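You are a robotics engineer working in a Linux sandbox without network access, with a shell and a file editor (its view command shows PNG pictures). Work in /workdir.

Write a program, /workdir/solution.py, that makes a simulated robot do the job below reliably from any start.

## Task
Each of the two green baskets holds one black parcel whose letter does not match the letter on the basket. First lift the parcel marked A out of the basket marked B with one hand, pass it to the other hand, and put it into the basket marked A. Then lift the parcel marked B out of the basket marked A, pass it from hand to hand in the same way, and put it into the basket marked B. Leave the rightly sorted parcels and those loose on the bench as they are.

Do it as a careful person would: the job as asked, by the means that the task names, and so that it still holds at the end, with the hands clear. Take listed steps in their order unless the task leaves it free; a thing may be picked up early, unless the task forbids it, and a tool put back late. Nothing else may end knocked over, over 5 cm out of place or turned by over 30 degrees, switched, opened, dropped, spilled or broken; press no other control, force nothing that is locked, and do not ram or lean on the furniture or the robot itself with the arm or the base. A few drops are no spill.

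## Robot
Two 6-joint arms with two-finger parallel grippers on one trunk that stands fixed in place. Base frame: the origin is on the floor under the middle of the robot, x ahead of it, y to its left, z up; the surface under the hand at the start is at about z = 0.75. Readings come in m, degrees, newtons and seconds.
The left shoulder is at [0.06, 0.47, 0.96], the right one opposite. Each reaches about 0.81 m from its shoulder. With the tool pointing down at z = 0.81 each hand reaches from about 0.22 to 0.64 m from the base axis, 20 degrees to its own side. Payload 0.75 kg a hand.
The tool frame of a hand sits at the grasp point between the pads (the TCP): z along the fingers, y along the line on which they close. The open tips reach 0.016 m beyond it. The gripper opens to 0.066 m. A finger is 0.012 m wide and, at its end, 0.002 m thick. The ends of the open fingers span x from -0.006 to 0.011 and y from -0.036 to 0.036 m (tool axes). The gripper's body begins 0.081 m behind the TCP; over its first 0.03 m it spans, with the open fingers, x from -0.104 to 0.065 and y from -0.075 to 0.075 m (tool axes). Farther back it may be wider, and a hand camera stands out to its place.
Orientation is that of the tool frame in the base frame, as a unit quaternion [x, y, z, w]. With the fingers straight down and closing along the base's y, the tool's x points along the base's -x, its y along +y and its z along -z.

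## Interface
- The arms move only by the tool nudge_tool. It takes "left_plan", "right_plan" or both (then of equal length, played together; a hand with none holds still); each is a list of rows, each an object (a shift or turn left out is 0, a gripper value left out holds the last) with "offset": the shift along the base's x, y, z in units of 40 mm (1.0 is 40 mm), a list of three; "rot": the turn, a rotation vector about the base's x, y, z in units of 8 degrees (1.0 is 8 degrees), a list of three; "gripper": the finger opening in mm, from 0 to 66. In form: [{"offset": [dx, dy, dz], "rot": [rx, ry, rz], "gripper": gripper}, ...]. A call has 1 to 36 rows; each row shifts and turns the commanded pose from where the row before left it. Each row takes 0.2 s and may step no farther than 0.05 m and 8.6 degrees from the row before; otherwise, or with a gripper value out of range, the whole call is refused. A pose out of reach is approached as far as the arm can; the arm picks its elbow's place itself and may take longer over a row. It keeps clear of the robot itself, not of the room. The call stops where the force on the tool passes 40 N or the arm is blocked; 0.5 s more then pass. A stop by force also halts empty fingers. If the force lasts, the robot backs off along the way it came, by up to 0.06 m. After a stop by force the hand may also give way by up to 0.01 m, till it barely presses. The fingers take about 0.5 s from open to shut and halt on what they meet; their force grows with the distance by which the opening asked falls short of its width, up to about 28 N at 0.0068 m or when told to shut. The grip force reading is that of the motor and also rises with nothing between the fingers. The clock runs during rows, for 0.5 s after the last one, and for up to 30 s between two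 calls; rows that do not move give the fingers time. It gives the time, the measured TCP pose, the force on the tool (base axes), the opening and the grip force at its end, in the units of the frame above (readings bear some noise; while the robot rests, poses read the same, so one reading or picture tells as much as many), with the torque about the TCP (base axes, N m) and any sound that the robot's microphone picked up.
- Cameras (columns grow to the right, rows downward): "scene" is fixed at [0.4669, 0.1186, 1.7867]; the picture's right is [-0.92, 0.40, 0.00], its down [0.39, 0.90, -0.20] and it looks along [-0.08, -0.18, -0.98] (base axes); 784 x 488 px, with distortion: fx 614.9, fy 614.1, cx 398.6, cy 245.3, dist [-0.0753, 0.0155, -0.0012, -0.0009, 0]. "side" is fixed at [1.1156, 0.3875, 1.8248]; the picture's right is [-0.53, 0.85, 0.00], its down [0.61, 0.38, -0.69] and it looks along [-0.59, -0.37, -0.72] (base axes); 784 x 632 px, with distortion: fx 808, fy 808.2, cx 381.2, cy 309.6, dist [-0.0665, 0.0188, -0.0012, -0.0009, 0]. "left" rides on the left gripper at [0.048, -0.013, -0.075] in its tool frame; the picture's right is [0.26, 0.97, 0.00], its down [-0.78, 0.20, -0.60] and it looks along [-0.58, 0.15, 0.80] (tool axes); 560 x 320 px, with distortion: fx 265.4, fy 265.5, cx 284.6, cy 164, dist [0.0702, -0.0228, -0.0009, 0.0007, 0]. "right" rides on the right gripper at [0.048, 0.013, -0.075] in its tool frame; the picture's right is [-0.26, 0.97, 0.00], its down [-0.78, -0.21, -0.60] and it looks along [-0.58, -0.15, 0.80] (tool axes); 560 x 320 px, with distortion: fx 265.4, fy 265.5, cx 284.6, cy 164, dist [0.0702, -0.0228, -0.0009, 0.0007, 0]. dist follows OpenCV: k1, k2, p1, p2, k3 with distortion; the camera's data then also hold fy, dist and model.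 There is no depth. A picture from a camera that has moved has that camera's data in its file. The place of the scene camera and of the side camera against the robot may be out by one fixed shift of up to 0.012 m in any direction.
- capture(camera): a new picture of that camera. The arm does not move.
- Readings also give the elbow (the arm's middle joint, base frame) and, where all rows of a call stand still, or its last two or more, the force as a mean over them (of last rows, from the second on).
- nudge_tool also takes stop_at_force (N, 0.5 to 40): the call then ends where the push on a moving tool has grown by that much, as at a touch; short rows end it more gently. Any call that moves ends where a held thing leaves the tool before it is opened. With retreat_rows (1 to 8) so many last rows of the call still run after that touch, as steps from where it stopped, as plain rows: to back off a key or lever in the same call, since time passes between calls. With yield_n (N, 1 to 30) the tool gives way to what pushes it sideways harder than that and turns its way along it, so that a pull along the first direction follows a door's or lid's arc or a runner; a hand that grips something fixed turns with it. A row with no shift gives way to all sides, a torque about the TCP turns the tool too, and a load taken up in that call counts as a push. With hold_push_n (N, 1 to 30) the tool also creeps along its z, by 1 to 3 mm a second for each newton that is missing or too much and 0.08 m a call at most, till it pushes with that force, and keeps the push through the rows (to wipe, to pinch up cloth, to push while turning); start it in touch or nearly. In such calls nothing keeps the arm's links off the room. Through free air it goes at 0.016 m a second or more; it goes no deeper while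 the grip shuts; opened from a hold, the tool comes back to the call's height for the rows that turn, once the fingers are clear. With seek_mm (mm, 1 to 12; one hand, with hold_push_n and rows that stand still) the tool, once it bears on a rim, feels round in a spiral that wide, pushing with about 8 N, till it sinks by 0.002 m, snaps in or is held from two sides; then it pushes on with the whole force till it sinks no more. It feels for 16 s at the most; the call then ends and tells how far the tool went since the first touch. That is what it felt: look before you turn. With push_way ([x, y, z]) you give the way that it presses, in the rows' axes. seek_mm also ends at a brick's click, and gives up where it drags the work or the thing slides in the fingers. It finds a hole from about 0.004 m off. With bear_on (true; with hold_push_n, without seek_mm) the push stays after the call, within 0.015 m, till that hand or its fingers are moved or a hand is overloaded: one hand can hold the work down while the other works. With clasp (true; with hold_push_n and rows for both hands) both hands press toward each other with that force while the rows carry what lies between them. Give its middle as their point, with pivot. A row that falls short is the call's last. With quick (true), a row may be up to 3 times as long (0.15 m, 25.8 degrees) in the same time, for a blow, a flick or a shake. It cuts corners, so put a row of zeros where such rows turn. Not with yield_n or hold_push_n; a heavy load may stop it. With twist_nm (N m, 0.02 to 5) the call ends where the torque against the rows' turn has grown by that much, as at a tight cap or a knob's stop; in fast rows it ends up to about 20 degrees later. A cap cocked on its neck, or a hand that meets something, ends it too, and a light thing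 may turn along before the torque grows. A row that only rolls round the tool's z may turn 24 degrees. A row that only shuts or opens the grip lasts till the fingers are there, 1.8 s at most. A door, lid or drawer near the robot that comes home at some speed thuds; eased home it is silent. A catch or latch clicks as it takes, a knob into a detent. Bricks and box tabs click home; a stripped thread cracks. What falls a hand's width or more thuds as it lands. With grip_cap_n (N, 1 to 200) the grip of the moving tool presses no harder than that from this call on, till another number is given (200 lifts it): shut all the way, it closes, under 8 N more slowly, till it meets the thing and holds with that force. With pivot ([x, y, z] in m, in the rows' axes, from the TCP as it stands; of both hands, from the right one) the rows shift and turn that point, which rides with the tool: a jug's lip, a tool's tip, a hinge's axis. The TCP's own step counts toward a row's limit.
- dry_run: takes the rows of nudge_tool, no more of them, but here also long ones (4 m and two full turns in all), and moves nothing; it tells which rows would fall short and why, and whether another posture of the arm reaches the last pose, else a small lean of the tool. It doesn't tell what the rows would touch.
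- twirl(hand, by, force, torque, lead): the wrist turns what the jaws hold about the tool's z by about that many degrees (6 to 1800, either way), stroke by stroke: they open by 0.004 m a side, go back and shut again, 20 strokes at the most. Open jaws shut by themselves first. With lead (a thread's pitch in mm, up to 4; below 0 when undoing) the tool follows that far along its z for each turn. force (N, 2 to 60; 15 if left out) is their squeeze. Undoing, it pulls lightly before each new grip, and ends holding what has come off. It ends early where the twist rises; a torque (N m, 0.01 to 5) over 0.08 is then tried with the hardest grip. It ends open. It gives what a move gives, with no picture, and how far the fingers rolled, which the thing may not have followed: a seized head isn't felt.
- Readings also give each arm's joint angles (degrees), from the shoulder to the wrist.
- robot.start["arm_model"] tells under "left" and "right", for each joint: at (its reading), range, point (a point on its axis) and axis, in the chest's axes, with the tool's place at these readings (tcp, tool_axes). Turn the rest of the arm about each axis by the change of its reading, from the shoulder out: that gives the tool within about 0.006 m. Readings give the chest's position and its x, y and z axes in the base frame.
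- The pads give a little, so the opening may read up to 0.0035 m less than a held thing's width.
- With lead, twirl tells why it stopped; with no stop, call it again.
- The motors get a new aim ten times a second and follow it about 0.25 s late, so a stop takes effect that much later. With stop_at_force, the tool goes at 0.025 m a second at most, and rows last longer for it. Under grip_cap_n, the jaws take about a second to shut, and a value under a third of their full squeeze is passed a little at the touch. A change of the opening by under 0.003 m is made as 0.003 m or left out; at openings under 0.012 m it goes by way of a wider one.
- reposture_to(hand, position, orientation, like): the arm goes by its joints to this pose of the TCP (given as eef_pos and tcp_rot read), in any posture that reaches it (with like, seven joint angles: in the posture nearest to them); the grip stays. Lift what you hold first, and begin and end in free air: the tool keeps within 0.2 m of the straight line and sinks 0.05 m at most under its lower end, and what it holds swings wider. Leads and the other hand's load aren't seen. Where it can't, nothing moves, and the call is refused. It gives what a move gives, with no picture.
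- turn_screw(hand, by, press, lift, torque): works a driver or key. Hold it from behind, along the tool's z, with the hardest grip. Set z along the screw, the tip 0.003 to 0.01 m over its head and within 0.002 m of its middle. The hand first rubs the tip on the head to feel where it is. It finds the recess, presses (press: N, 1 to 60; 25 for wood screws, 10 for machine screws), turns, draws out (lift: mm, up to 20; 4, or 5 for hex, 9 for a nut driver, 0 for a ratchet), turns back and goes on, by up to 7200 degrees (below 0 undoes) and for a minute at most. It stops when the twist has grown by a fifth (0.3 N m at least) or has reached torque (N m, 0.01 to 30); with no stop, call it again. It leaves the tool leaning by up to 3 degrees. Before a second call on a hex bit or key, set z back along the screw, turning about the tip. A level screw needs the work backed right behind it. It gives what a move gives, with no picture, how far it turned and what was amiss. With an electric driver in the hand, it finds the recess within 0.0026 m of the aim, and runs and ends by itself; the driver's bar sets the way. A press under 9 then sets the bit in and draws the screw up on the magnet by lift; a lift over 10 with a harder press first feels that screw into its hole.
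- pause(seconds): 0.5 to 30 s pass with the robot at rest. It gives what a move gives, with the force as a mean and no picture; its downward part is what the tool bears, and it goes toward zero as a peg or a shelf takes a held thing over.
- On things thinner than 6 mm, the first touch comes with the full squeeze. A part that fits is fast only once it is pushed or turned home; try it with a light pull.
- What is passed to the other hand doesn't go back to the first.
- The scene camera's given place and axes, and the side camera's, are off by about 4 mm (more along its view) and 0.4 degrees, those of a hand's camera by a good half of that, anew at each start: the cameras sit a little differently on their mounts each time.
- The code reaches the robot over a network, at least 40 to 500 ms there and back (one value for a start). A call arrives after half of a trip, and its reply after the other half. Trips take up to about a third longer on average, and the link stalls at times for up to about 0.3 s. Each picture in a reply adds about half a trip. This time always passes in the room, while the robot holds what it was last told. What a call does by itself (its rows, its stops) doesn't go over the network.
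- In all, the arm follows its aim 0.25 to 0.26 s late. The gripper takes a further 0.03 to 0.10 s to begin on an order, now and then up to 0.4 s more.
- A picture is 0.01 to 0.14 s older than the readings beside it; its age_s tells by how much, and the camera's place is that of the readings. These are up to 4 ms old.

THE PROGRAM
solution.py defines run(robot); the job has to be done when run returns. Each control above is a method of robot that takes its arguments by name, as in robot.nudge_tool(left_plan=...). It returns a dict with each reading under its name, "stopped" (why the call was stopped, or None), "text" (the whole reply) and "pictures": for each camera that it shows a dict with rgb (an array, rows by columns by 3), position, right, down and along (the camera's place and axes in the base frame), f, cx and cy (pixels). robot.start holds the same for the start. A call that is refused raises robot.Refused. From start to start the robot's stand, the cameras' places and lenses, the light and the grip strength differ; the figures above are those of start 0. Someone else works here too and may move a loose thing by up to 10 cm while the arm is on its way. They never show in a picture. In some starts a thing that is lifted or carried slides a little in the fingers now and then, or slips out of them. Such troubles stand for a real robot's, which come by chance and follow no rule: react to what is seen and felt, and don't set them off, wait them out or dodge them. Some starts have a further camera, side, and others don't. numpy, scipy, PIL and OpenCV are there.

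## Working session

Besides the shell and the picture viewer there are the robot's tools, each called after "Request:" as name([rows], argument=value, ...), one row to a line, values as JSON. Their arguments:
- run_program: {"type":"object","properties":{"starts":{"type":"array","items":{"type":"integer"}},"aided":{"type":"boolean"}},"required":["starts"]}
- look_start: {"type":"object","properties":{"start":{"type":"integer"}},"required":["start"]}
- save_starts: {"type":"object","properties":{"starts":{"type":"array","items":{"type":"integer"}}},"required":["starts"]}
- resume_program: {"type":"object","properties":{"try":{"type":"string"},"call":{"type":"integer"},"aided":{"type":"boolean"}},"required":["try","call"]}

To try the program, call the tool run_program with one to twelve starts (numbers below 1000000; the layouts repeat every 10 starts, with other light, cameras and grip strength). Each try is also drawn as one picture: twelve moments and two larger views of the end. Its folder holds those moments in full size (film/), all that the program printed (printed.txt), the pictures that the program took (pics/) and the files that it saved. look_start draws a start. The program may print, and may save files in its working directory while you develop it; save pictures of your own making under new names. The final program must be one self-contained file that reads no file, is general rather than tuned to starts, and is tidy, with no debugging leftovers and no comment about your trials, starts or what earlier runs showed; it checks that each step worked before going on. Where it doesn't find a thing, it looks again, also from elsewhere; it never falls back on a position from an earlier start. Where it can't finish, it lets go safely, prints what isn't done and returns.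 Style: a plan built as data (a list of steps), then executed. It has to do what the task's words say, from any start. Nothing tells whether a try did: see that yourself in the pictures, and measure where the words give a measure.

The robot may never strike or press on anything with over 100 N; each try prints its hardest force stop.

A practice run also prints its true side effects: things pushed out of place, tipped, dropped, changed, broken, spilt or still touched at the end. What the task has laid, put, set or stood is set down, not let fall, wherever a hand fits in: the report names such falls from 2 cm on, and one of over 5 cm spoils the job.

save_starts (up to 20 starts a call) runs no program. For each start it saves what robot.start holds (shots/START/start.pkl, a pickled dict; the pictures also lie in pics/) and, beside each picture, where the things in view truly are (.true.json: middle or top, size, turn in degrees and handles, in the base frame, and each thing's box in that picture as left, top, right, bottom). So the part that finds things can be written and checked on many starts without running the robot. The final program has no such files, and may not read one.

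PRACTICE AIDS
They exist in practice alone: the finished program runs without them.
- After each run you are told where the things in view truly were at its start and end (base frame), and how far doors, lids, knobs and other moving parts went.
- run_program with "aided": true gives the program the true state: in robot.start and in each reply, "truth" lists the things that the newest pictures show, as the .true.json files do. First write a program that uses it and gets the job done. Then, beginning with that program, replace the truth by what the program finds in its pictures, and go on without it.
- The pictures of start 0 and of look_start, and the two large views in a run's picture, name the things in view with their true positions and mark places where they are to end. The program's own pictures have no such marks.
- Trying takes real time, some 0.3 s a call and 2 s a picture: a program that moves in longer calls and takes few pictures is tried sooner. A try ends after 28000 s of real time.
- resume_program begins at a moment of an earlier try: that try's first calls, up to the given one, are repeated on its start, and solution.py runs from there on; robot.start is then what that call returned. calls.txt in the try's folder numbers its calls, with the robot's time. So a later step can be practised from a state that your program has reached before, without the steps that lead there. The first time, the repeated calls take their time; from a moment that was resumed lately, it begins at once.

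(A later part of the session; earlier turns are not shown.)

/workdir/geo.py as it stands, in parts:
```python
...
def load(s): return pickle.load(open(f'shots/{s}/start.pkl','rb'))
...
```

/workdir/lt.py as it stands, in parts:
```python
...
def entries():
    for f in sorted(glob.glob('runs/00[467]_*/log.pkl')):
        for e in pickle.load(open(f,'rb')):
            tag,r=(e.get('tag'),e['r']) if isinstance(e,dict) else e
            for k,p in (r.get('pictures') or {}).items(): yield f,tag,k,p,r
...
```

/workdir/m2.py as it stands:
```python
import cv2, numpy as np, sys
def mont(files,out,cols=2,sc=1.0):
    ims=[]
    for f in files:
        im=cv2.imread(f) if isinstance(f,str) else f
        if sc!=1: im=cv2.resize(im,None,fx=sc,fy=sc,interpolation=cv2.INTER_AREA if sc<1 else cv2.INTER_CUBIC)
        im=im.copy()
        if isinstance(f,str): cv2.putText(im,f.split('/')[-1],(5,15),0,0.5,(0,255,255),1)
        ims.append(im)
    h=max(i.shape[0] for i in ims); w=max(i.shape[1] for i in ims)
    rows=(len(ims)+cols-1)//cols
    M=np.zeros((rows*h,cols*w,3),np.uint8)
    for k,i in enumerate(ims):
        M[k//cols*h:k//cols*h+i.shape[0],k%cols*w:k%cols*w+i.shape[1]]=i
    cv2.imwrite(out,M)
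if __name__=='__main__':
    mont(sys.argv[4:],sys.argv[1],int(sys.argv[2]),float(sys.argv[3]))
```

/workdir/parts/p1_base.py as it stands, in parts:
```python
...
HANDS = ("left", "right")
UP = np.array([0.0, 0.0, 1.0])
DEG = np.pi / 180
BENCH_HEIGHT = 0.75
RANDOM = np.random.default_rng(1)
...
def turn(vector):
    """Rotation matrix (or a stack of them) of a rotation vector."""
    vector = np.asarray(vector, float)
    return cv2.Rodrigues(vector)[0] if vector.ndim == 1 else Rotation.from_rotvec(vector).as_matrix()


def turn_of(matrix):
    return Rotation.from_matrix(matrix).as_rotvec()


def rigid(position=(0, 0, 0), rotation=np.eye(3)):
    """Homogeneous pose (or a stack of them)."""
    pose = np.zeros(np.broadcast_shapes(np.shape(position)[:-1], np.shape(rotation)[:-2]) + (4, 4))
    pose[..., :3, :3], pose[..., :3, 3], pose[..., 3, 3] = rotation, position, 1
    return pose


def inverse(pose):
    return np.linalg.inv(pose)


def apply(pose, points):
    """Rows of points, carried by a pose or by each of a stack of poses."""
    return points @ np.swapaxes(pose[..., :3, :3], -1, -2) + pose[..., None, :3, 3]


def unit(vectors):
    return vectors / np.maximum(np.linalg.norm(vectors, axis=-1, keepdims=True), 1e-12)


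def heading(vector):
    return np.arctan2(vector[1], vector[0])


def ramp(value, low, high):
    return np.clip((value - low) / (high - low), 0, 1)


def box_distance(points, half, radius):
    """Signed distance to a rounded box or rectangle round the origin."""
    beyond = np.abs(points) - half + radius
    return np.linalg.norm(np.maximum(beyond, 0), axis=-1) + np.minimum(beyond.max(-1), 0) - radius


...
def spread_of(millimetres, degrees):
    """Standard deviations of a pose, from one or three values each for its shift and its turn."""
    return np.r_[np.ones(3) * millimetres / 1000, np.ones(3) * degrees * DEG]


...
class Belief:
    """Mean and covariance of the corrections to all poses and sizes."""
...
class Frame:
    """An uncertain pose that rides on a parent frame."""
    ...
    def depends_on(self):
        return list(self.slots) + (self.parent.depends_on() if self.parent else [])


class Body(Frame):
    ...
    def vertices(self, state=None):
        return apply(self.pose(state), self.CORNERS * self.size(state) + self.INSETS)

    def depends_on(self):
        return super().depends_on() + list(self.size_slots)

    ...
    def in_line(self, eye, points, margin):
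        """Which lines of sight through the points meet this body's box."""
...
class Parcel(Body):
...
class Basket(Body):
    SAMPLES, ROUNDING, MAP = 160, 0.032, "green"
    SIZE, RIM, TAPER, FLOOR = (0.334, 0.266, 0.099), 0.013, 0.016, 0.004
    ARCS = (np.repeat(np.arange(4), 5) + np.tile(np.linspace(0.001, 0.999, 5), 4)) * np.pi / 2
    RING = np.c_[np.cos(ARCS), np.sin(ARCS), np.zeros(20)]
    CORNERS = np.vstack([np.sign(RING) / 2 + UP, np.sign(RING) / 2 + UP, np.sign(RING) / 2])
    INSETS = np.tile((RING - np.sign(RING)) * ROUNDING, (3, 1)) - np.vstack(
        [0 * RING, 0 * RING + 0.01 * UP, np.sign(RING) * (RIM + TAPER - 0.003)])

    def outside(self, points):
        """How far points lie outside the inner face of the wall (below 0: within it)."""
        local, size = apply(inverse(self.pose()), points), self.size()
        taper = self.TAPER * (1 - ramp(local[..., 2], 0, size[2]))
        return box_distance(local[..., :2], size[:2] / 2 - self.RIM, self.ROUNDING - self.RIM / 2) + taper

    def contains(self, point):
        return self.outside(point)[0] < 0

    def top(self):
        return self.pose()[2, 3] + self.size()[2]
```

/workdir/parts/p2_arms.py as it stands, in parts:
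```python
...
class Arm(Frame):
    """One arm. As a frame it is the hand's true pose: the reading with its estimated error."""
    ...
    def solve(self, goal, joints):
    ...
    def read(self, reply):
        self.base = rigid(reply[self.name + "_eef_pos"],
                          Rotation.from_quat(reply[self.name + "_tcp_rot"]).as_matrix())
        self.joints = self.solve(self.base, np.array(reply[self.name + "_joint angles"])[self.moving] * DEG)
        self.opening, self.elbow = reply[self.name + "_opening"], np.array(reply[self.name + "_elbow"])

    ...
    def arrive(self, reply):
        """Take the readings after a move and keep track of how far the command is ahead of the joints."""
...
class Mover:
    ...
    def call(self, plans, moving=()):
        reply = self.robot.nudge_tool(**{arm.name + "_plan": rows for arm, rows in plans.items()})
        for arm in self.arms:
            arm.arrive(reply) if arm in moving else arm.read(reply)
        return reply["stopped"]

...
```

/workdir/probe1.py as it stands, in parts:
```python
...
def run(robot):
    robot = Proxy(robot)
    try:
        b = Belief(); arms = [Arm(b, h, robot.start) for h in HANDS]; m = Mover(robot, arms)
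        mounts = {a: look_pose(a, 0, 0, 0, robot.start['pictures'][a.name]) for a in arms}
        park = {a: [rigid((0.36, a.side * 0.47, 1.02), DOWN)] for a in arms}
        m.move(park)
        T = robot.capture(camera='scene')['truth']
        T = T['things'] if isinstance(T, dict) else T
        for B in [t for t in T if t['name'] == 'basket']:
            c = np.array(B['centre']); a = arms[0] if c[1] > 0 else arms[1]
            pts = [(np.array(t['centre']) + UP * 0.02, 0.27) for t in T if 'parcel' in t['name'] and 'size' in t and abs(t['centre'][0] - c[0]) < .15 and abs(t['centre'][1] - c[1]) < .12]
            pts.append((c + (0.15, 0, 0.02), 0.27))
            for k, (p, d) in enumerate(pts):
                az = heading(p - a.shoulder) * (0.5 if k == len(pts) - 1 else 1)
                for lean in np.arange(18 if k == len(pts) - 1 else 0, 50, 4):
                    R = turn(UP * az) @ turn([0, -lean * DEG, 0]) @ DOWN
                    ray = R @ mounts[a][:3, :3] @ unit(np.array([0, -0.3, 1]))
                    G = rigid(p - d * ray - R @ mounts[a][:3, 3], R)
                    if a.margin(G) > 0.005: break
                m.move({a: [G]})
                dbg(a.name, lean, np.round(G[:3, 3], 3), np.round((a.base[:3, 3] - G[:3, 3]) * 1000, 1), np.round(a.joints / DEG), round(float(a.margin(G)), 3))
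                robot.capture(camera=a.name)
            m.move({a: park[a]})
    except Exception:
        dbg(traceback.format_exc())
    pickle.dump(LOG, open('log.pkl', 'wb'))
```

View /workdir/view/a.png

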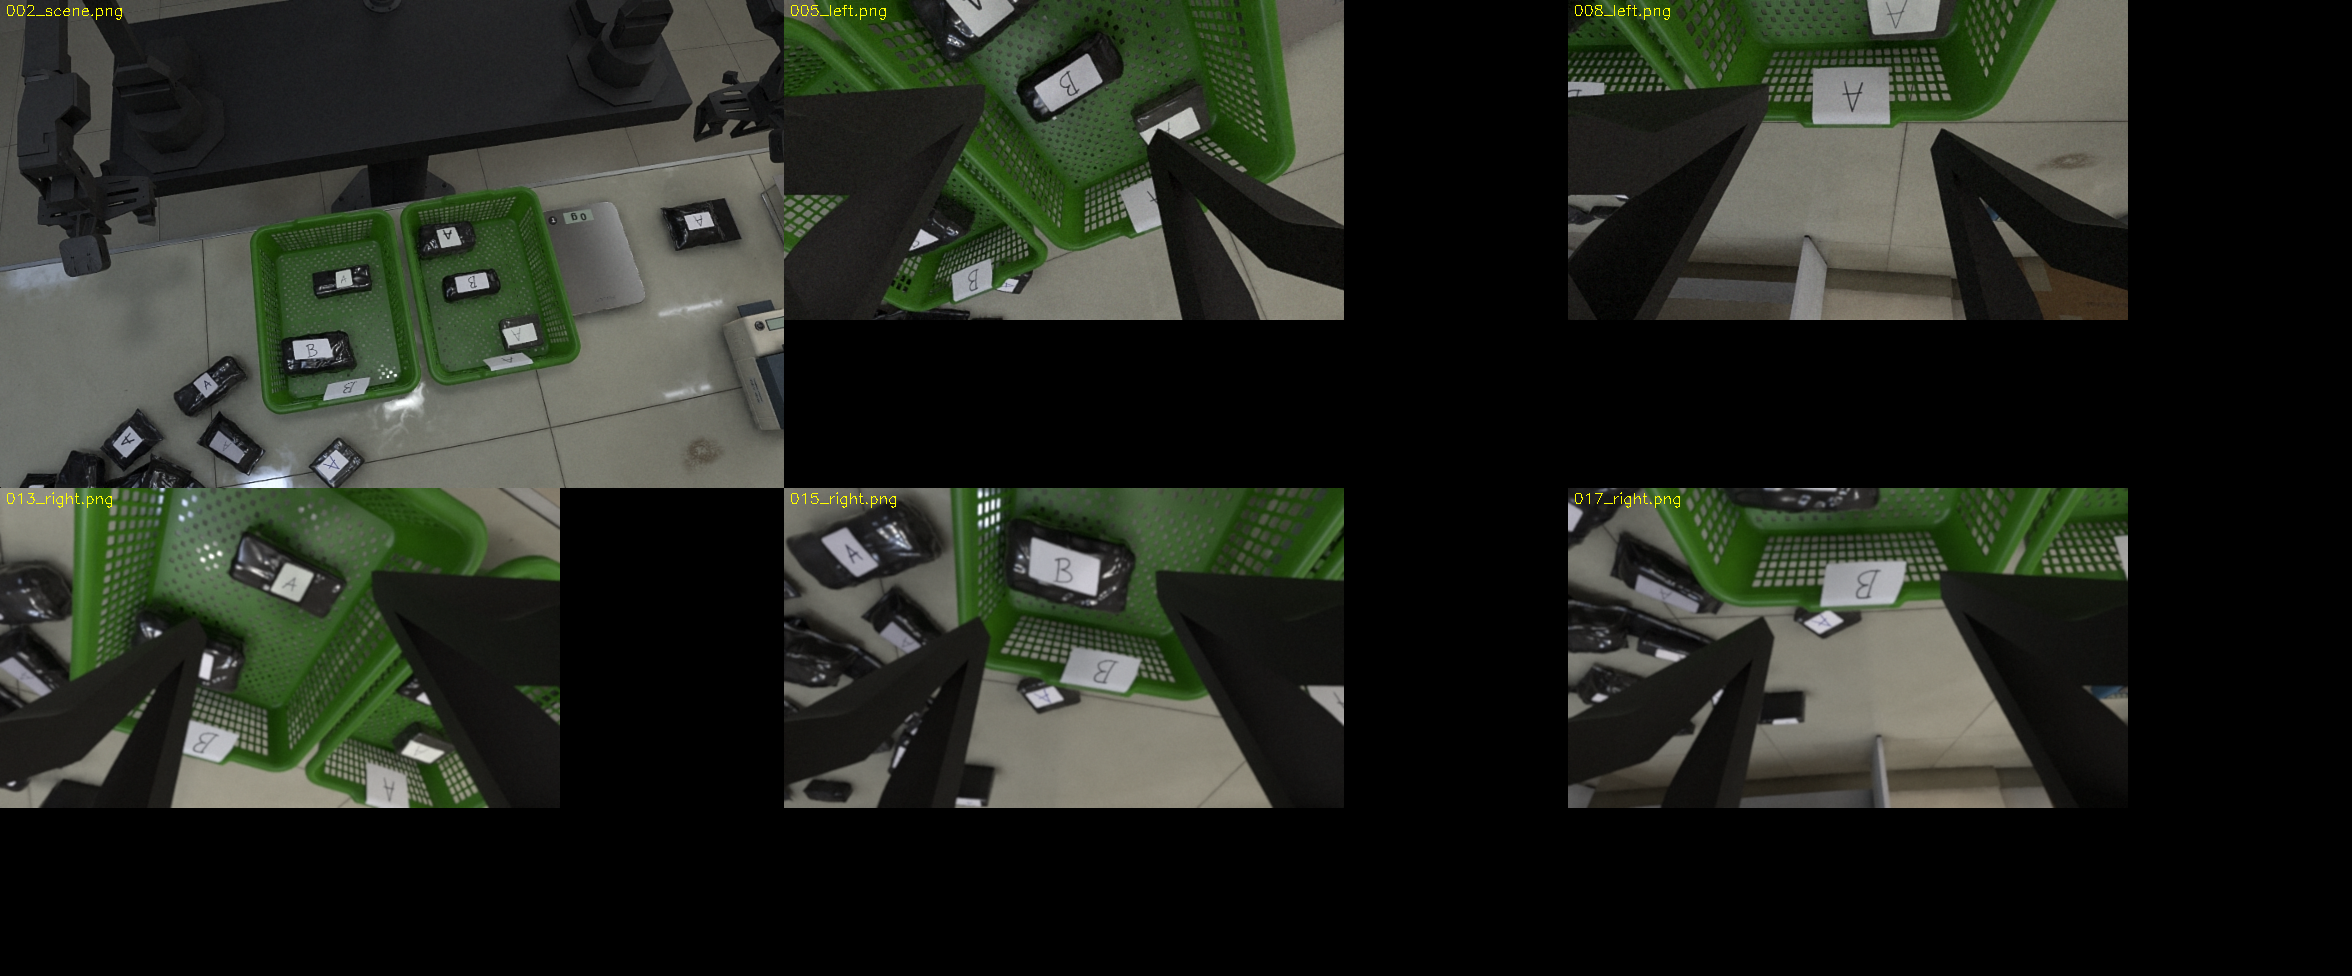

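```bash
cd /workdir && cat > parts/p3_vision.py <<'E'


# ---------------------------------------------------------------- pictures

CELL = 0.004
GRID = np.stack(np.meshgrid(np.arange(0.08, 0.9, CELL), np.arange(-0.66, 0.66, CELL), [0.0], indexing="ij"), -1)[:, :, 0]
PAPER_CELL = 0.0005


def disc(diameter):
    return cv2.getStructuringElement(cv2.MORPH_ELLIPSE, (int(diameter) | 1,) * 2)


def opened(mask, diameter):
    return cv2.morphologyEx(mask.astype(np.uint8), cv2.MORPH_OPEN, disc(diameter), borderValue=0)


def closed(mask, diameter):
    return cv2.morphologyEx(mask.astype(np.uint8), cv2.MORPH_CLOSE, disc(diameter))


def blobs(mask):
    """The connected parts of a mask, largest first."""
    count, labels, stats, _ = cv2.connectedComponentsWithStats(mask.astype(np.uint8))
    return [labels == i for i in sorted(range(1, count), key=lambda i: -stats[i, cv2.CC_STAT_AREA])]


def colour_maps(rgb):
    """Per pixel: how green it is, how much like a parcel (black 1, white 0.5, green 0), and how bright."""
    image = cv2.GaussianBlur(rgb.astype(np.float32), (0, 0), 0.6)
    red, green, blue = image.transpose(2, 0, 1)
    vivid = (green > 1.25 * red + 4) & (green > 1.25 * blue + 4)
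    pale = ~vivid & (image.min(2) > 0.65 * image.max(2)) & (green > np.median(green))
    if pale.sum() > 200:
        cast = np.median(image[pale], 0)
        image *= cast.mean() / cast
    red, green, blue = image.transpose(2, 0, 1)
    excess = green - (red + blue) / 2
    level = np.median(green[vivid]) if vivid.sum() > 1000 else 0.7 * np.percentile(green, 85)
    full = np.median(excess[vivid]) if vivid.sum() > 1000 else level / 2
    greenness = ramp(excess / full, 0.15, 0.45) * ramp(excess / (green + 1), 0.05, 0.15)
    brightness = image.mean(2) / level
    return {"green": greenness, "bright": brightness, "parcel": (1 - greenness) * (1 - ramp(brightness, 0.45, 0.95) / 2)}


class View:
    """A picture and its camera. Pixels that may show the robot are not a number."""

    def __init__(self, picture, frame, robot_parts):
        self.frame, self.lens = frame, picture.get("dist", [0.0] * 5)
        self.focal = np.array([picture["f"], picture.get("fy", picture["f"])])
        self.centre = np.array([picture["cx"], picture["cy"]])
        self.maps = {name: image.astype(np.float32) for name, image in colour_maps(picture["rgb"]).items()}
        hidden = np.zeros(picture["rgb"].shape[:2], np.uint8)
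        for part in robot_parts:
            shares = np.linspace(0, 1, 6)[:, None, None, None]
            pixels = self.pixels((shares * part[:, None] + (1 - shares) * part).reshape(-1, 3))
            pixels = pixels[~np.isnan(pixels[:, 0])].astype(np.int32)
            if len(pixels):
                cv2.fillConvexPoly(hidden, cv2.convexHull(pixels), 1)
        for image in self.maps.values():
            image[cv2.dilate(hidden, disc(15)) > 0] = np.nan

    def eye(self):
        return self.frame.pose()[:3, 3]

    def pixels(self, points, state=None):
        pose = self.frame.pose(state)
        local = (points - pose[:3, 3]) @ pose[:3, :3]
        depth = np.where(local[..., 2] > 0.005, local[..., 2], np.nan)
        x, y = local[..., 0] / depth, local[..., 1] / depth
        k1, k2, p1, p2, k3 = self.lens
        squared = np.minimum(x * x + y * y, 2.0)
        radial = 1 + squared * (k1 + squared * (k2 + squared * k3))
        return self.centre + self.focal * np.stack([x * radial + 2 * p1 * x * y + p2 * (squared + 2 * x * x),
                                                    y * radial + 2 * p2 * x * y + p1 * (squared + 2 * y * y)], -1)

    def pixel_size(self, points):
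        return np.linalg.norm(points - self.eye(), axis=-1) / self.focal[0]

    def at(self, name, pixels, blur=0.0):
        image = cv2.GaussianBlur(self.maps[name], (int(3 * blur) | 1,) * 2, blur) if blur else self.maps[name]
        return cv2.remap(image, np.clip(np.nan_to_num(pixels, nan=-9), -9, 9999).astype(np.float32), None,
                         cv2.INTER_LINEAR, borderMode=cv2.BORDER_CONSTANT, borderValue=np.nan)

    def on(self, name, points):
        return self.at(name, self.pixels(points))


def best_rectangle(evidence, size, allowed):
    """Score and pose of the rectangle on GRID with most evidence inside it and least around it."""
    reach = int((np.hypot(*size[:2]) / 2 + 0.02) / CELL)
    offsets = np.dstack(np.mgrid[-reach:reach + 1, -reach:reach + 1]) * CELL
    best = -np.inf, np.eye(4)
    for angle in np.arange(-90, 90, 4) * DEG:
        distance = box_distance(offsets @ turn(UP * angle)[:2, :2], np.array(size[:2]) / 2, size[1] / 8)
        inside, around = distance < 0, (distance > 0.004) & (distance < 0.014)
        kernel = (inside / inside.sum() - 0.5 * around / around.sum()).astype(np.float32)
        score = cv2.filter2D(np.nan_to_num(evidence).astype(np.float32), -1, kernel, borderType=cv2.BORDER_CONSTANT)
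        cell = np.unravel_index(np.argmax(np.where(allowed, score, -np.inf)), score.shape)
        if score[cell] > best[0]:
            best = score[cell], rigid(GRID[cell], turn(UP * angle))
    return best


# ---------------------------------------------------------------- letters

def normalised_ink(ink, angle=0.0):
    """Ink with its shift, size and slant taken out, as a unit vector."""
    rows, columns = np.nonzero(ink)
    points, weights = np.c_[columns, rows], ink[rows, columns]
    values, axes = np.linalg.eigh(np.cov(points.T, aweights=weights))
    white = (points - np.average(points, 0, weights)) @ (axes / np.sqrt(values + 1e-6)) @ axes.T
    image = np.histogram2d(*(white @ turn(UP * angle)[:2, :2]).T, 40, [(-3, 3)] * 2, weights=weights)[0]
    image = cv2.GaussianBlur(image, (0, 0), 1.3) - cv2.GaussianBlur(image, (0, 0), 4)
    return unit(image.ravel())


def letter_templates():
    """Each letter in a few hands, at all turns."""
    bowl = np.c_[np.sin(np.linspace(0, np.pi, 15)) ** 0.7, (1 - np.cos(np.linspace(0, np.pi, 15))) / 2]
    strokes = {"A": [[[(0, 1), (0.5, 0), (1, 1)], [(bar_start, bar), (1 - bar_start, bar)]]
                     for bar in (0.55, 0.68) for bar_start in (0.05, 0.22)],
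               "B": [[[(0, 0), (0, 1)], bowl * (top, waist), bowl * (1, 1 - waist) + (0, waist)]
                     for waist in (0.42, 0.52) for top in (0.75, 1.0)]}
    templates = {}
    for letter, shapes in strokes.items():
        inks = [cv2.polylines(np.zeros((80, 80), np.uint8), [np.int32(np.array(line) * 60 + 10) for line in shape],
                              False, 1, 4).astype(float) for shape in shapes]
        templates[letter] = np.array([normalised_ink(ink, angle) for ink in inks for angle in np.arange(0, 360, 8) * DEG])
    return templates


TEMPLATES = letter_templates()


def read_letter(view, origin, right, down):
    """Evidence for an A (below 0: for a B) on the paper within origin +- right +- down, and the paper's middle."""
    across, along = (np.linspace(-1, 1, int(2 * np.linalg.norm(side) / PAPER_CELL)) for side in (right, down))
    points = origin + across[None, :, None] * right + along[:, None, None] * down
    bright, green = view.on("bright", points), view.on("green", points)
    pale = np.where(green < 0.3, bright, 0)
    papers = blobs(opened(closed(pale > max(0.7 * np.percentile(pale, 97), 0.7), 7), 15))
    if not papers or papers[0].sum() * PAPER_CELL ** 2 < 0.0004:
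        return 0.0, None
    paper = np.zeros(pale.shape, np.uint8)
    cv2.fillConvexPoly(paper, cv2.convexHull(cv2.findNonZero(papers[0].astype(np.uint8))), 1)
    middle, grain = points[paper > 0].mean(0), view.pixel_size(origin)
    if np.isnan(bright[cv2.dilate(paper, disc(7)) > 0]).any():
        return 0.0, middle
    bright = np.nan_to_num(bright)
    blank = cv2.morphologyEx(bright, cv2.MORPH_CLOSE, disc(19))
    ink = (1 - bright / np.maximum(blank, 0.1)) * cv2.erode(paper, disc(3 + 4 * grain / PAPER_CELL))
    strokes = blobs(closed(ink > max(0.3 * ink.max(), 0.04), 5))
    if not strokes or strokes[0].sum() < 60:
        return 0.0, middle
    seen = normalised_ink(np.maximum(ink, 0) * strokes[0])
    like_a, like_b = ((TEMPLATES[letter] @ seen).max() for letter in "AB")
    facing = abs(unit(np.cross(right, down)) @ unit(origin - view.eye()))
    return (like_a - like_b) * ramp(max(like_a, like_b), 0.4, 0.7) * min(1, 0.001 * facing / grain), middle


# ---------------------------------------------------------------- what the pictures tell

class Outline:
    """The visible part of a body's outline in a view, and how it shifts with the estimate."""

    def __init__(self, world, view, body):
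        self.view, self.body, eye, state = view, body, view.eye(), world.belief.mean
        weights, normals = body.outline(eye)
        points = weights @ body.vertices()
        seen = ~np.isnan(view.on(body.MAP, points[None])[0]) & ~world.screened(body, eye, points)
        weights, normals, points = weights[seen], normals[seen], points[seen]
        self.pixels, self.grain = view.pixels(points), view.pixel_size(points)
        along = unit(view.pixels(points + 1e-4 * np.cross(normals, unit(points - eye))) - self.pixels)
        self.normals = along[:, ::-1] * (1, -1)
        self.normals *= np.sign(np.sum(self.normals * (view.pixels(points + 1e-4 * normals) - self.pixels), 1))[:, None]
        self.jacobian = np.zeros((len(points), 2, len(state)))
        for slot in set(body.depends_on() + view.frame.depends_on()) if len(points) else ():
            if world.belief.cov[slot, slot] > 0:
                nudged = state + 1e-5 * (np.arange(len(state)) == slot)
                self.jacobian[:, :, slot] = (view.pixels(weights @ body.vertices(nudged), nudged) - self.pixels) / 1e-5
        self.across = np.einsum("ni,nis->ns", self.normals, self.jacobian)

    def contrast(self, changes, width):
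        """For each change of the estimate: how much the picture falls off across the outline."""
        pixels = self.pixels + np.moveaxis(self.jacobian @ changes.T, 2, 0)
        inner, outer = (self.view.at(self.body.MAP, pixels + side * width * self.normals, width / 2) for side in (-1, 1))
        return np.nansum(inner - outer, 1) / self.body.SAMPLES

    def edges(self, reach):
        """Distance (pixels) from each point to the strongest edge nearby, and that edge's strength."""
        step = np.maximum(0.5, 0.0005 / self.grain)[:, None]
        offsets = np.arange(-reach - 6, reach + 7) * step
        profile = self.view.at(self.body.MAP, self.pixels[:, None] + offsets[..., None] * self.normals[:, None])
        windows = np.lib.stride_tricks.sliding_window_view(profile, 13, axis=1)
        fall = np.nan_to_num(windows @ np.sign(np.arange(6, -7, -1)) / 6)
        best = np.argmax(fall * np.exp(-0.5 * np.linspace(-1, 1, 2 * reach + 1) ** 2), axis=1)
        rows = np.arange(len(best))
        return offsets[rows, best + 6], np.where(np.isnan(windows[:, reach].sum(1)), np.nan, fall[rows, best])


class World:
    """The model of the bench, refined by each picture."""

    RESTING = spread_of((6, 6, 0.5), (0.5, 0.5, 6))

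    def __init__(self, start):
        self.belief = Belief()
        self.bench = Frame(self.belief, None, rigid(UP * BENCH_HEIGHT), spread_of((0, 0, 8), 0))
        self.arms = [Arm(self.belief, name, start) for name in HANDS]
        self.baskets, self.parcels, self.cameras = [], [], {}
        for name, picture in start["pictures"].items():
            axes = turn(turn_of(np.transpose([picture["right"], picture["down"], picture["along"]])))
            pose, arm = rigid(picture["position"], axes), dict(zip(HANDS, self.arms)).get(name)
            if arm:
                self.cameras[name] = arm.camera = Frame(self.belief, arm, inverse(arm.base) @ pose, spread_of(1.5, 0.3))
            else:
                self.cameras[name] = Frame(self.belief, None, pose, spread_of(7, 0.4))

    def view(self, name, picture):
        parts = [arm.parts()[:2] if arm.name == name else arm.parts() for arm in self.arms]
        return View(picture, self.cameras[name], parts[0] + parts[1])

    def floor(self):
        return self.bench.pose()[2, 3] + Basket.FLOOR

    def basket_of(self, parcel):
        return next((basket for basket in self.baskets if basket.contains(parcel.middle())), None)

    def resting(self):
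        return [parcel for parcel in self.parcels if parcel.parent is self.bench]

    def behind_wall(self, basket, eye, points):
        """Which points in a basket are seen through its wall."""
        share = (basket.top() - eye[2]) / np.minimum(points[..., 2:] - eye[2], -1e-6)
        return (share[..., 0] < 1) & (basket.outside(eye + share * (points - eye)) > -0.003)

    def screened(self, body, eye, points):
        """Which points of a body's outline are hidden by something, or have the like of it behind them."""
        screened = np.zeros(len(points), bool)
        for other in self.parcels + (self.baskets if body in self.baskets else []):
            if other is not body and not (body in self.baskets and other in self.resting()):
                screened |= other.in_line(eye, points, 0.003)
        if body in self.resting() and self.basket_of(body):
            screened |= self.behind_wall(self.basket_of(body), eye, points)
        return screened

    def outlines(self, view, bodies):
        return [outline for outline in (Outline(self, view, body) for body in bodies) if len(outline.pixels) >= 6]

    def align(self, outlines):
        """Shift the estimate, within its uncertainty, to where the outlines roughly meet the picture's edges."""
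        values, axes = np.linalg.eigh(self.belief.cov)
        root = axes * np.sqrt(np.maximum(values, 0))
        across = np.vstack([outline.across for outline in outlines]) @ root
        modes = np.linalg.svd(across, full_matrices=False)[2][:6] @ root.T
        middle, spread = np.zeros(len(modes)), np.eye(len(modes)) * 1.5
        for width in (10, 8, 6, 5, 4, 3):
            draws = RANDOM.multivariate_normal(middle, spread, 400)
            score = 40 * sum(outline.contrast(draws @ modes, width) for outline in outlines) - np.sum(draws ** 2, 1) / 2
            elite = draws[np.argsort(-score)[:25]]
            middle, spread = elite.mean(0), np.cov(elite.T) + 0.1 * spread
        self.belief.mean = self.belief.mean + middle @ modes

    def fit(self, view, bodies):
        """Refine the estimate by the bodies' outlines; gives for each body in view the share of it that matches."""
        belief, prior = self.belief, self.belief.mean.copy()
        outlines, matches, cov = self.outlines(view, bodies), {}, self.belief.cov
        if outlines:
            self.align(outlines)
        for reach, tolerance in ((24, 5), (16, 3), (10, 2), (8, 1.5)):
            information, pull = np.zeros_like(belief.cov), np.zeros_like(prior)
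            for outline in self.outlines(view, bodies):
                offsets, strength = outline.edges(reach)
                noise = np.hypot(0.6, 0.0009 / outline.grain)
                weights = np.nan_to_num(ramp(strength, 0.15, 0.5)) / (1 + (offsets / noise / tolerance) ** 2)
                weighted = outline.across.T * weights / noise ** 2 * 16 / outline.body.SAMPLES
                information += weighted @ outline.across
                pull += weighted @ (offsets + outline.across @ (belief.mean - prior))
                measured = ~np.isnan(strength)
                if measured.sum() >= 12:
                    matches[outline.body] = np.mean(((strength > 0.2) & (np.abs(offsets) < 3 * noise))[measured])
            cov = np.linalg.solve(np.eye(len(prior)) + belief.cov @ information, belief.cov)
            belief.mean = prior + cov @ pull
        belief.cov = (cov + cov.T) / 2
        return matches

    def find_baskets(self, view):
        """Set up the two baskets from a view of the whole bench; False if it doesn't show two."""
        evidence = view.on("green", GRID + UP * (BENCH_HEIGHT + Basket.SIZE[2])) - 0.4
        allowed, poses = np.ones(evidence.shape, bool), []
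        for _ in range(2):
            score, pose = best_rectangle(evidence, Basket.SIZE, allowed)
            if score < 0.2:
                return False
            allowed &= box_distance(apply(inverse(pose), GRID)[..., :2], np.array(Basket.SIZE[:2]) * 0.9, 0) > 0
            poses.append(pose)
        self.baskets = [Basket(self.belief, self.bench, pose, spread_of((12, 12, 0), (0, 0, 3)), Basket.SIZE,
                               (0.003, 0.003, 0.002)) for pose in poses]
        self.fit(view, self.baskets)
        return True

    def unexplained(self, view, known):
        """The plane at parcel height, how parcel-like it looks, and where that can't be told or is a known parcel."""
        plane, eye = GRID + UP * (self.floor() + 0.025), view.eye()
        seen = view.on("parcel", plane)
        for basket in self.baskets:
            seen[(basket.outside(plane) < 0.02) & self.behind_wall(basket, eye, plane)] = np.nan
        taken = np.zeros(seen.shape, bool)
        for parcel in known:
            taken |= parcel.in_line(eye, plane.reshape(-1, 3), 0.002).reshape(seen.shape)
        return plane, seen, taken

    def discover(self, view):
        """Add the parcels in the baskets that the view shows whole; gives the places of those that it cuts off."""
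        plane, seen, taken = self.unexplained(view, self.parcels)
        within = np.min([basket.outside(plane) for basket in self.baskets], 0) < 0.004
        label = opened(closed((view.on("bright", plane + 0.012 * UP) > 1.2) & (seen > 0.4), 3), 5) > 0
        solid = opened(closed(opened((seen > 0.42) & within & ~taken, 3), 3), 7)
        cut, known = [], len(self.parcels)
        for blob in blobs(solid):
            if blob.sum() * CELL ** 2 < 0.0009 or np.nanmean(seen[blob]) < 0.55:
                continue
            if np.isnan(seen[(cv2.dilate(blob.astype(np.uint8), disc(3)) > 0) & within]).sum() > 6:
                cut.append(plane[blob].mean(0))
                continue
            labels = blobs(label & blob) or [blob]
            nearest = np.argmin([cv2.distanceTransform(np.uint8(~one), cv2.DIST_L2, 3) for one in labels], 0)
            for index in range(len(labels)):
                middle, size, angle = cv2.minAreaRect(plane[blob & (nearest == index)][:, :2].astype(np.float32))
                pose = rigid((*middle, Basket.FLOOR), turn(UP * (angle + 90 * (size[0] < size[1])) * DEG))
                self.parcels.append(Parcel(self.belief, self.bench, pose, self.RESTING,
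                                           (max(size), min(size), 0.04), (0.012, 0.01, 0.01)))
        if len(self.parcels) > known:
            self.fit(view, self.parcels[known:])
        return cut

    def read_letters(self, view):
        eye = view.eye()
        for parcel in self.resting():
            pose, size = parcel.pose(), parcel.size()
            top = pose[:3, 3] + UP * size[2]
            parcel.looks_like_a += read_letter(view, top, pose[:3, 0] * size[0] / 2, -pose[:3, 1] * (size[1] / 2 + 0.002))[0]
        for basket in self.baskets:
            pose, size = basket.pose(), basket.size()
            for axis, sign in itertools.product((0, 1), (1, -1)):
                out = sign * pose[:3, axis]
                origin = pose[:3, 3] + out * (size[axis] / 2 - Basket.RIM - 0.008) + UP * 0.68 * size[2]
                down = -(UP * size[2] + out * Basket.TAPER) * 0.36
                if unit(eye - origin) @ (0.2 * UP - out) > 0.2 and not self.behind_wall(basket, eye, origin[None] - 0.01 * out):
                    evidence, card = read_letter(view, origin, np.cross(out, UP) * (size[1 - axis] / 2 - 0.04), down)
                    basket.looks_like_a += evidence
                    if card is not None and abs(evidence) >= basket.card[0]:
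                        basket.card = abs(evidence), card
E
sed -i 's/^    SAMPLES, ROUNDING, MAP = 160, 0.032, "green"/&\n    card = 0.0, None/' parts/p1_base.py
cat > devlib.py <<'E'
import pickle, sys, types, numpy as np, cv2, time
from m2 import mont
def build(files=('p1_base','p2_arms','p3_vision')):
    m=types.ModuleType('sol'); sys.modules['sol']=m
    src=''.join(open(f'/workdir/parts/{f}.py').read() for f in files)
    open('/tmp/sol_src.py','w').write(src)
    exec(compile(src,'/tmp/sol_src.py','exec'),m.__dict__); return m
def things(T): return (T['things'] if isinstance(T,dict) else T) or []
def overlay(S,w,view,rgb,text=''):
    im=rgb[...,::-1].copy(); im[np.isnan(view.maps['green'])]//=2; im[np.isnan(view.maps['green']),2]+=30
    for o in w.outlines(view,w.baskets+w.parcels):
        for p in o.pixels: cv2.circle(im,tuple(int(round(x)) for x in p),1,(0,255,255) if o.body in w.parcels else (255,0,255),-1)
    cv2.putText(im,text,(5,15),0,0.5,(255,255,0),1)
    return im
def report(S,w,T):
    out=[]
    for b in w.baskets+w.parcels:
        c=b.middle(); c2=[t for t in T if 'size' in t and (t['name']=='basket')==(b in w.baskets)]
        t=min(c2,key=lambda t:np.linalg.norm(c-t['centre']))
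        yaw=np.degrees(S.heading(b.pose()[:3,0]))-t['yaw']+(90 if b in w.baskets else 0)
        out.append(f"{t['name'][:13]:13s} d{np.round((c-t['centre'])*1000).astype(int)} yaw{(yaw+90)%180-90:5.1f} size{np.round(b.size()*1000).astype(int)} A{b.looks_like_a:5.2f}")
    return '\n'.join(out)
E
cat > t_survey.py <<'E'
from devlib import *
import geo
S=build()
for f in sys.argv[1:]:
    L=pickle.load(open(f+'/log.pkl','rb')); w=S.World(L[0][2]); ims=[]
    T={}
    for n,kw,r in L:
        for t in things(r.get('truth') or []): T.setdefault((t['name'],round(t['centre'][1],1)),t)
    for n,kw,r in L[1:]:
        if n=='nudge_tool':
            for a in w.arms:
                if a.name+'_plan' in kw: a.aim=(a.joints,a.slack); a.arrive(r)
                else: a.read(r)
        elif n=='capture':
            t0=time.time(); c=kw['camera']; v=w.view(c,r['pictures'][c]); m={}
            if not w.baskets: assert w.find_baskets(v)
            else: m=w.fit(v,w.baskets+w.parcels)
            cut=w.discover(v); w.read_letters(v)
            fr=w.cameras[c].parent or w.cameras[c]; x=w.belief.mean[fr.slots]
            print(c,'err',np.round(x[:3]*1000,1),np.round(np.degrees(x[3:]),1),'match',np.round(list(m.values()),2),'cut',np.round(cut,2).tolist(),f'{time.time()-t0:.1f}s')
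            ims.append(overlay(S,w,v,r['pictures'][c]['rgb'],c))
    print(report(S,w,list(T.values())),'\nbench',w.bench.pose()[2,3])
    mont(ims,'view/a.png',3)
E
python t_survey.py runs/009_start1
```

```text
scene err [0.1 1.9 4.3] [-0.2  0.1  0.1] match [] cut [] 0.7s
left err [ 6.7 -5.  -2.4] [-0.4 -0.1  1.5] match [0.48 0.68 0.89 0.9  1.   1.  ] cut [] 0.3s
left err [ 4.6 -2.9 -2.9] [-0.6  0.5  1. ] match [0.74 1.  ] cut [] 0.2s
right err [ 2.9  2.7 -3.1] [ 0.3  1.5 -0.6] match [0.5  0.43 0.73 0.97 0.69] cut [] 0.3s
right err [ 2.6  1.2 -2.2] [ 0.1  1.9 -0.9] match [0.68 0.92] cut [] 0.2s
right err [ 2.9  0.1 -0.9] [ 0.9  1.8 -2.2] match [0.78 1.  ] cut [] 0.2s
basket        d[-4  0 -4] yaw -0.2 size[338 265  95] A-0.60
basket        d[-3 -5 -3] yaw -0.0 size[336 266  96] A 0.45
13 by 7 by 5  d[-5 -2 -3] yaw  0.1 size[122  63  44] A-0.04
11 by 7 by 5  d[-3 -1 -1] yaw -1.5 size[103  52  49] A 0.22
11 by 5 by 3  d[-4  0  3] yaw  0.3 size[108  40  40] A 0.64
11 by 5 by 4  d[-5 -2 -2] yaw -0.2 size[103  42  42] A-0.09
8 by 6 by 3 c d[-5 -3  0] yaw 89.1 size[58 72 29] A 0.18 
bench 0.7486624122689852
```

View /workdir/view/a.png

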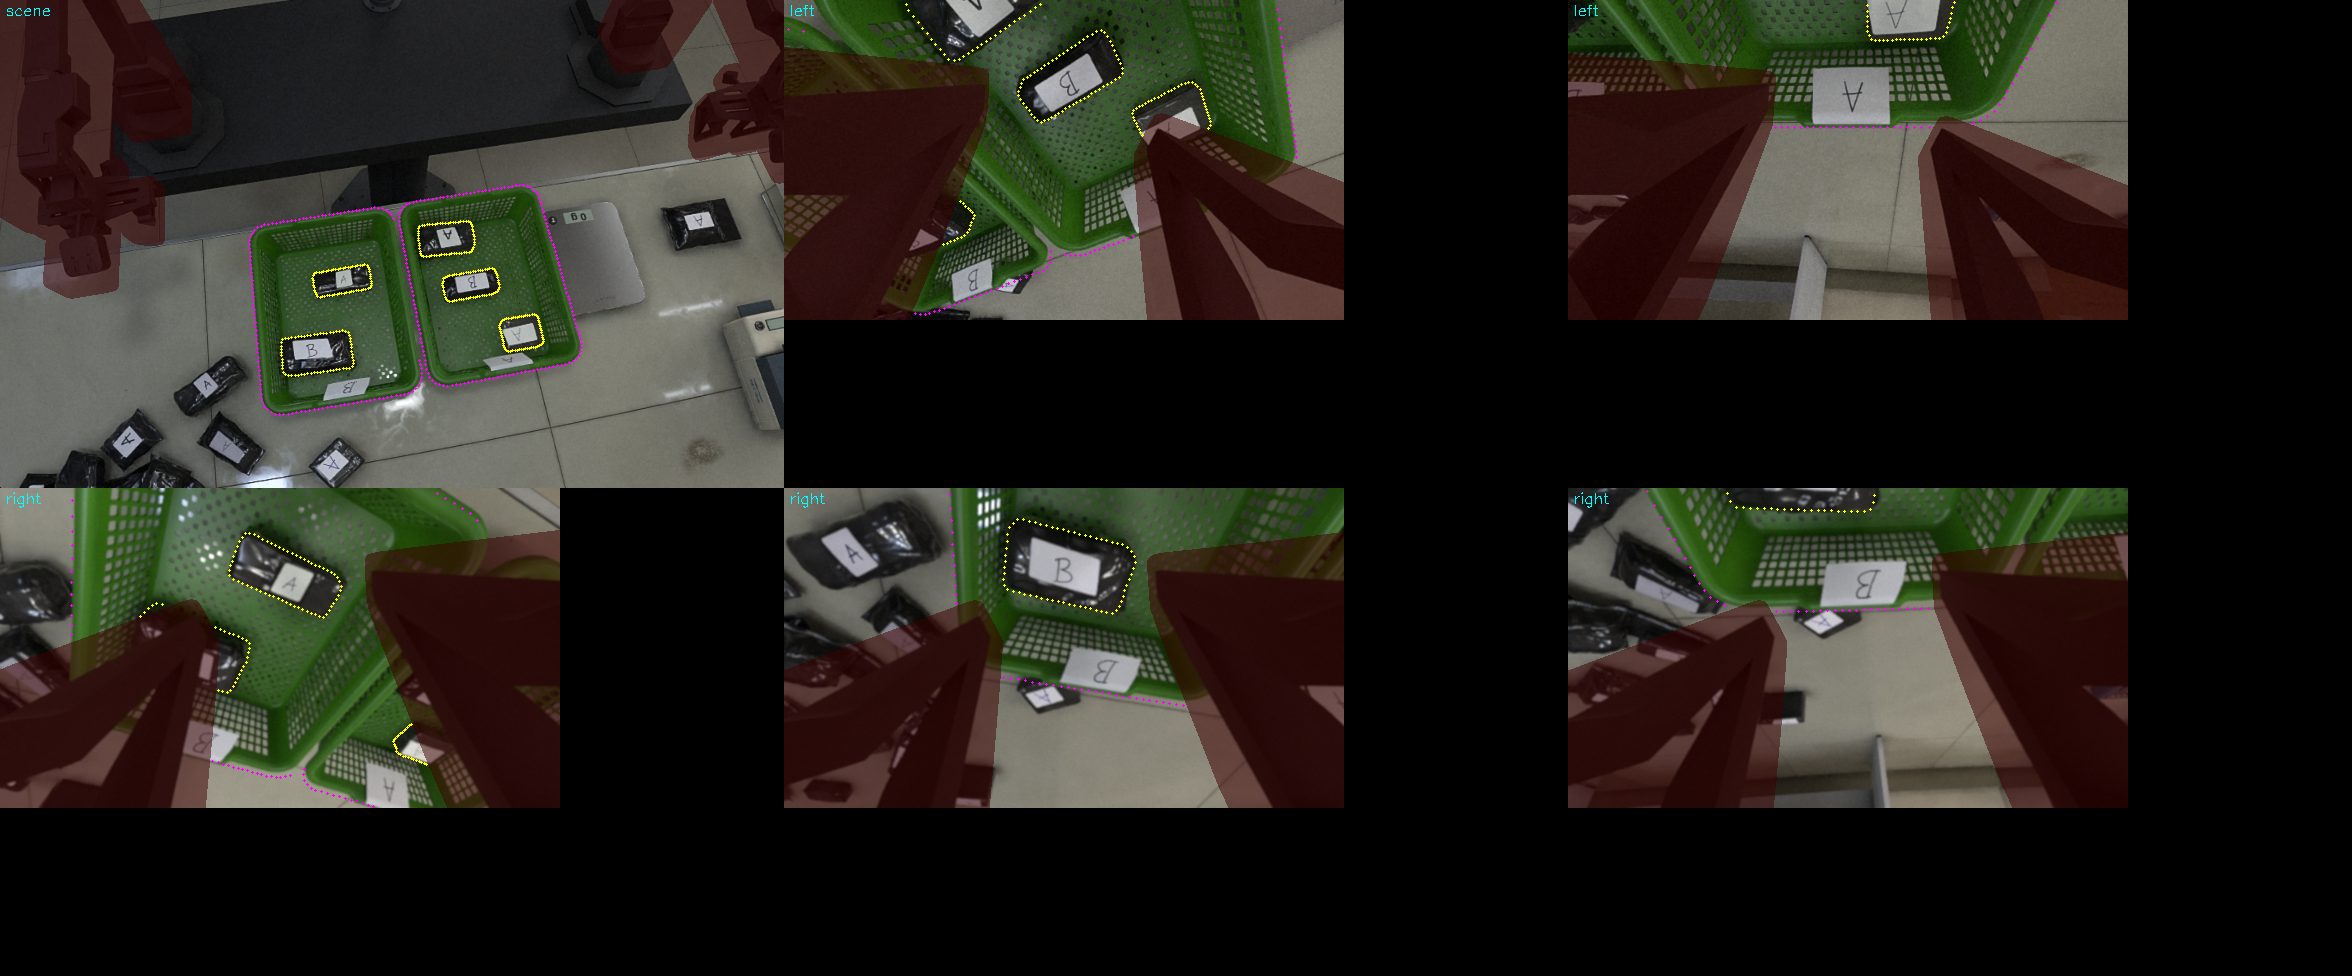

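```bash
cd /workdir && cat > t_zoom.py <<'E'
from devlib import *
S=build()
ims=[]
for f in sys.argv[1:]:
    L=pickle.load(open(f+'/log.pkl','rb')); w=S.World(L[0][2]); k=0
    for n,kw,r in L[1:]:
        if n=='nudge_tool':
            for a in w.arms:
                if a.name+'_plan' in kw: a.aim=(a.joints,a.slack); a.arrive(r)
                else: a.read(r)
        elif n=='capture':
            c=kw['camera']; v=w.view(c,r['pictures'][c]); rgb=r['pictures'][c]['rgb']
            if not w.baskets: w.find_baskets(v)
            else: w.fit(v,w.baskets+w.parcels)
            w.discover(v)
            if c!='scene':
                os=[o for o in w.outlines(v,w.parcels) if len(o.pixels)>58]
                for o in os[:1]:
                    m=o.pixels.mean(0); M=np.array([[3,0,220-3*m[0]],[0,3,160-3*m[1]]])
                    a=cv2.warpAffine(np.clip(rgb[...,::-1]*1.6,0,255).astype(np.uint8),M,(440,320),flags=cv2.INTER_CUBIC)
                    b=cv2.cvtColor(cv2.warpAffine((np.nan_to_num(v.maps['parcel'])*255).astype(np.uint8),M,(440,320)),8)
                    for im in (a,b):
                        for p in o.pixels: cv2.circle(im,tuple(int(round(x)) for x in M@np.r_[p,1]),1,(0,0,255),-1)
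                    ims+=[a,b]
mont(ims[:12],'view/a.png',4)
E
python t_zoom.py runs/009_start1 runs/009_start12
```

```text
(no output)
```

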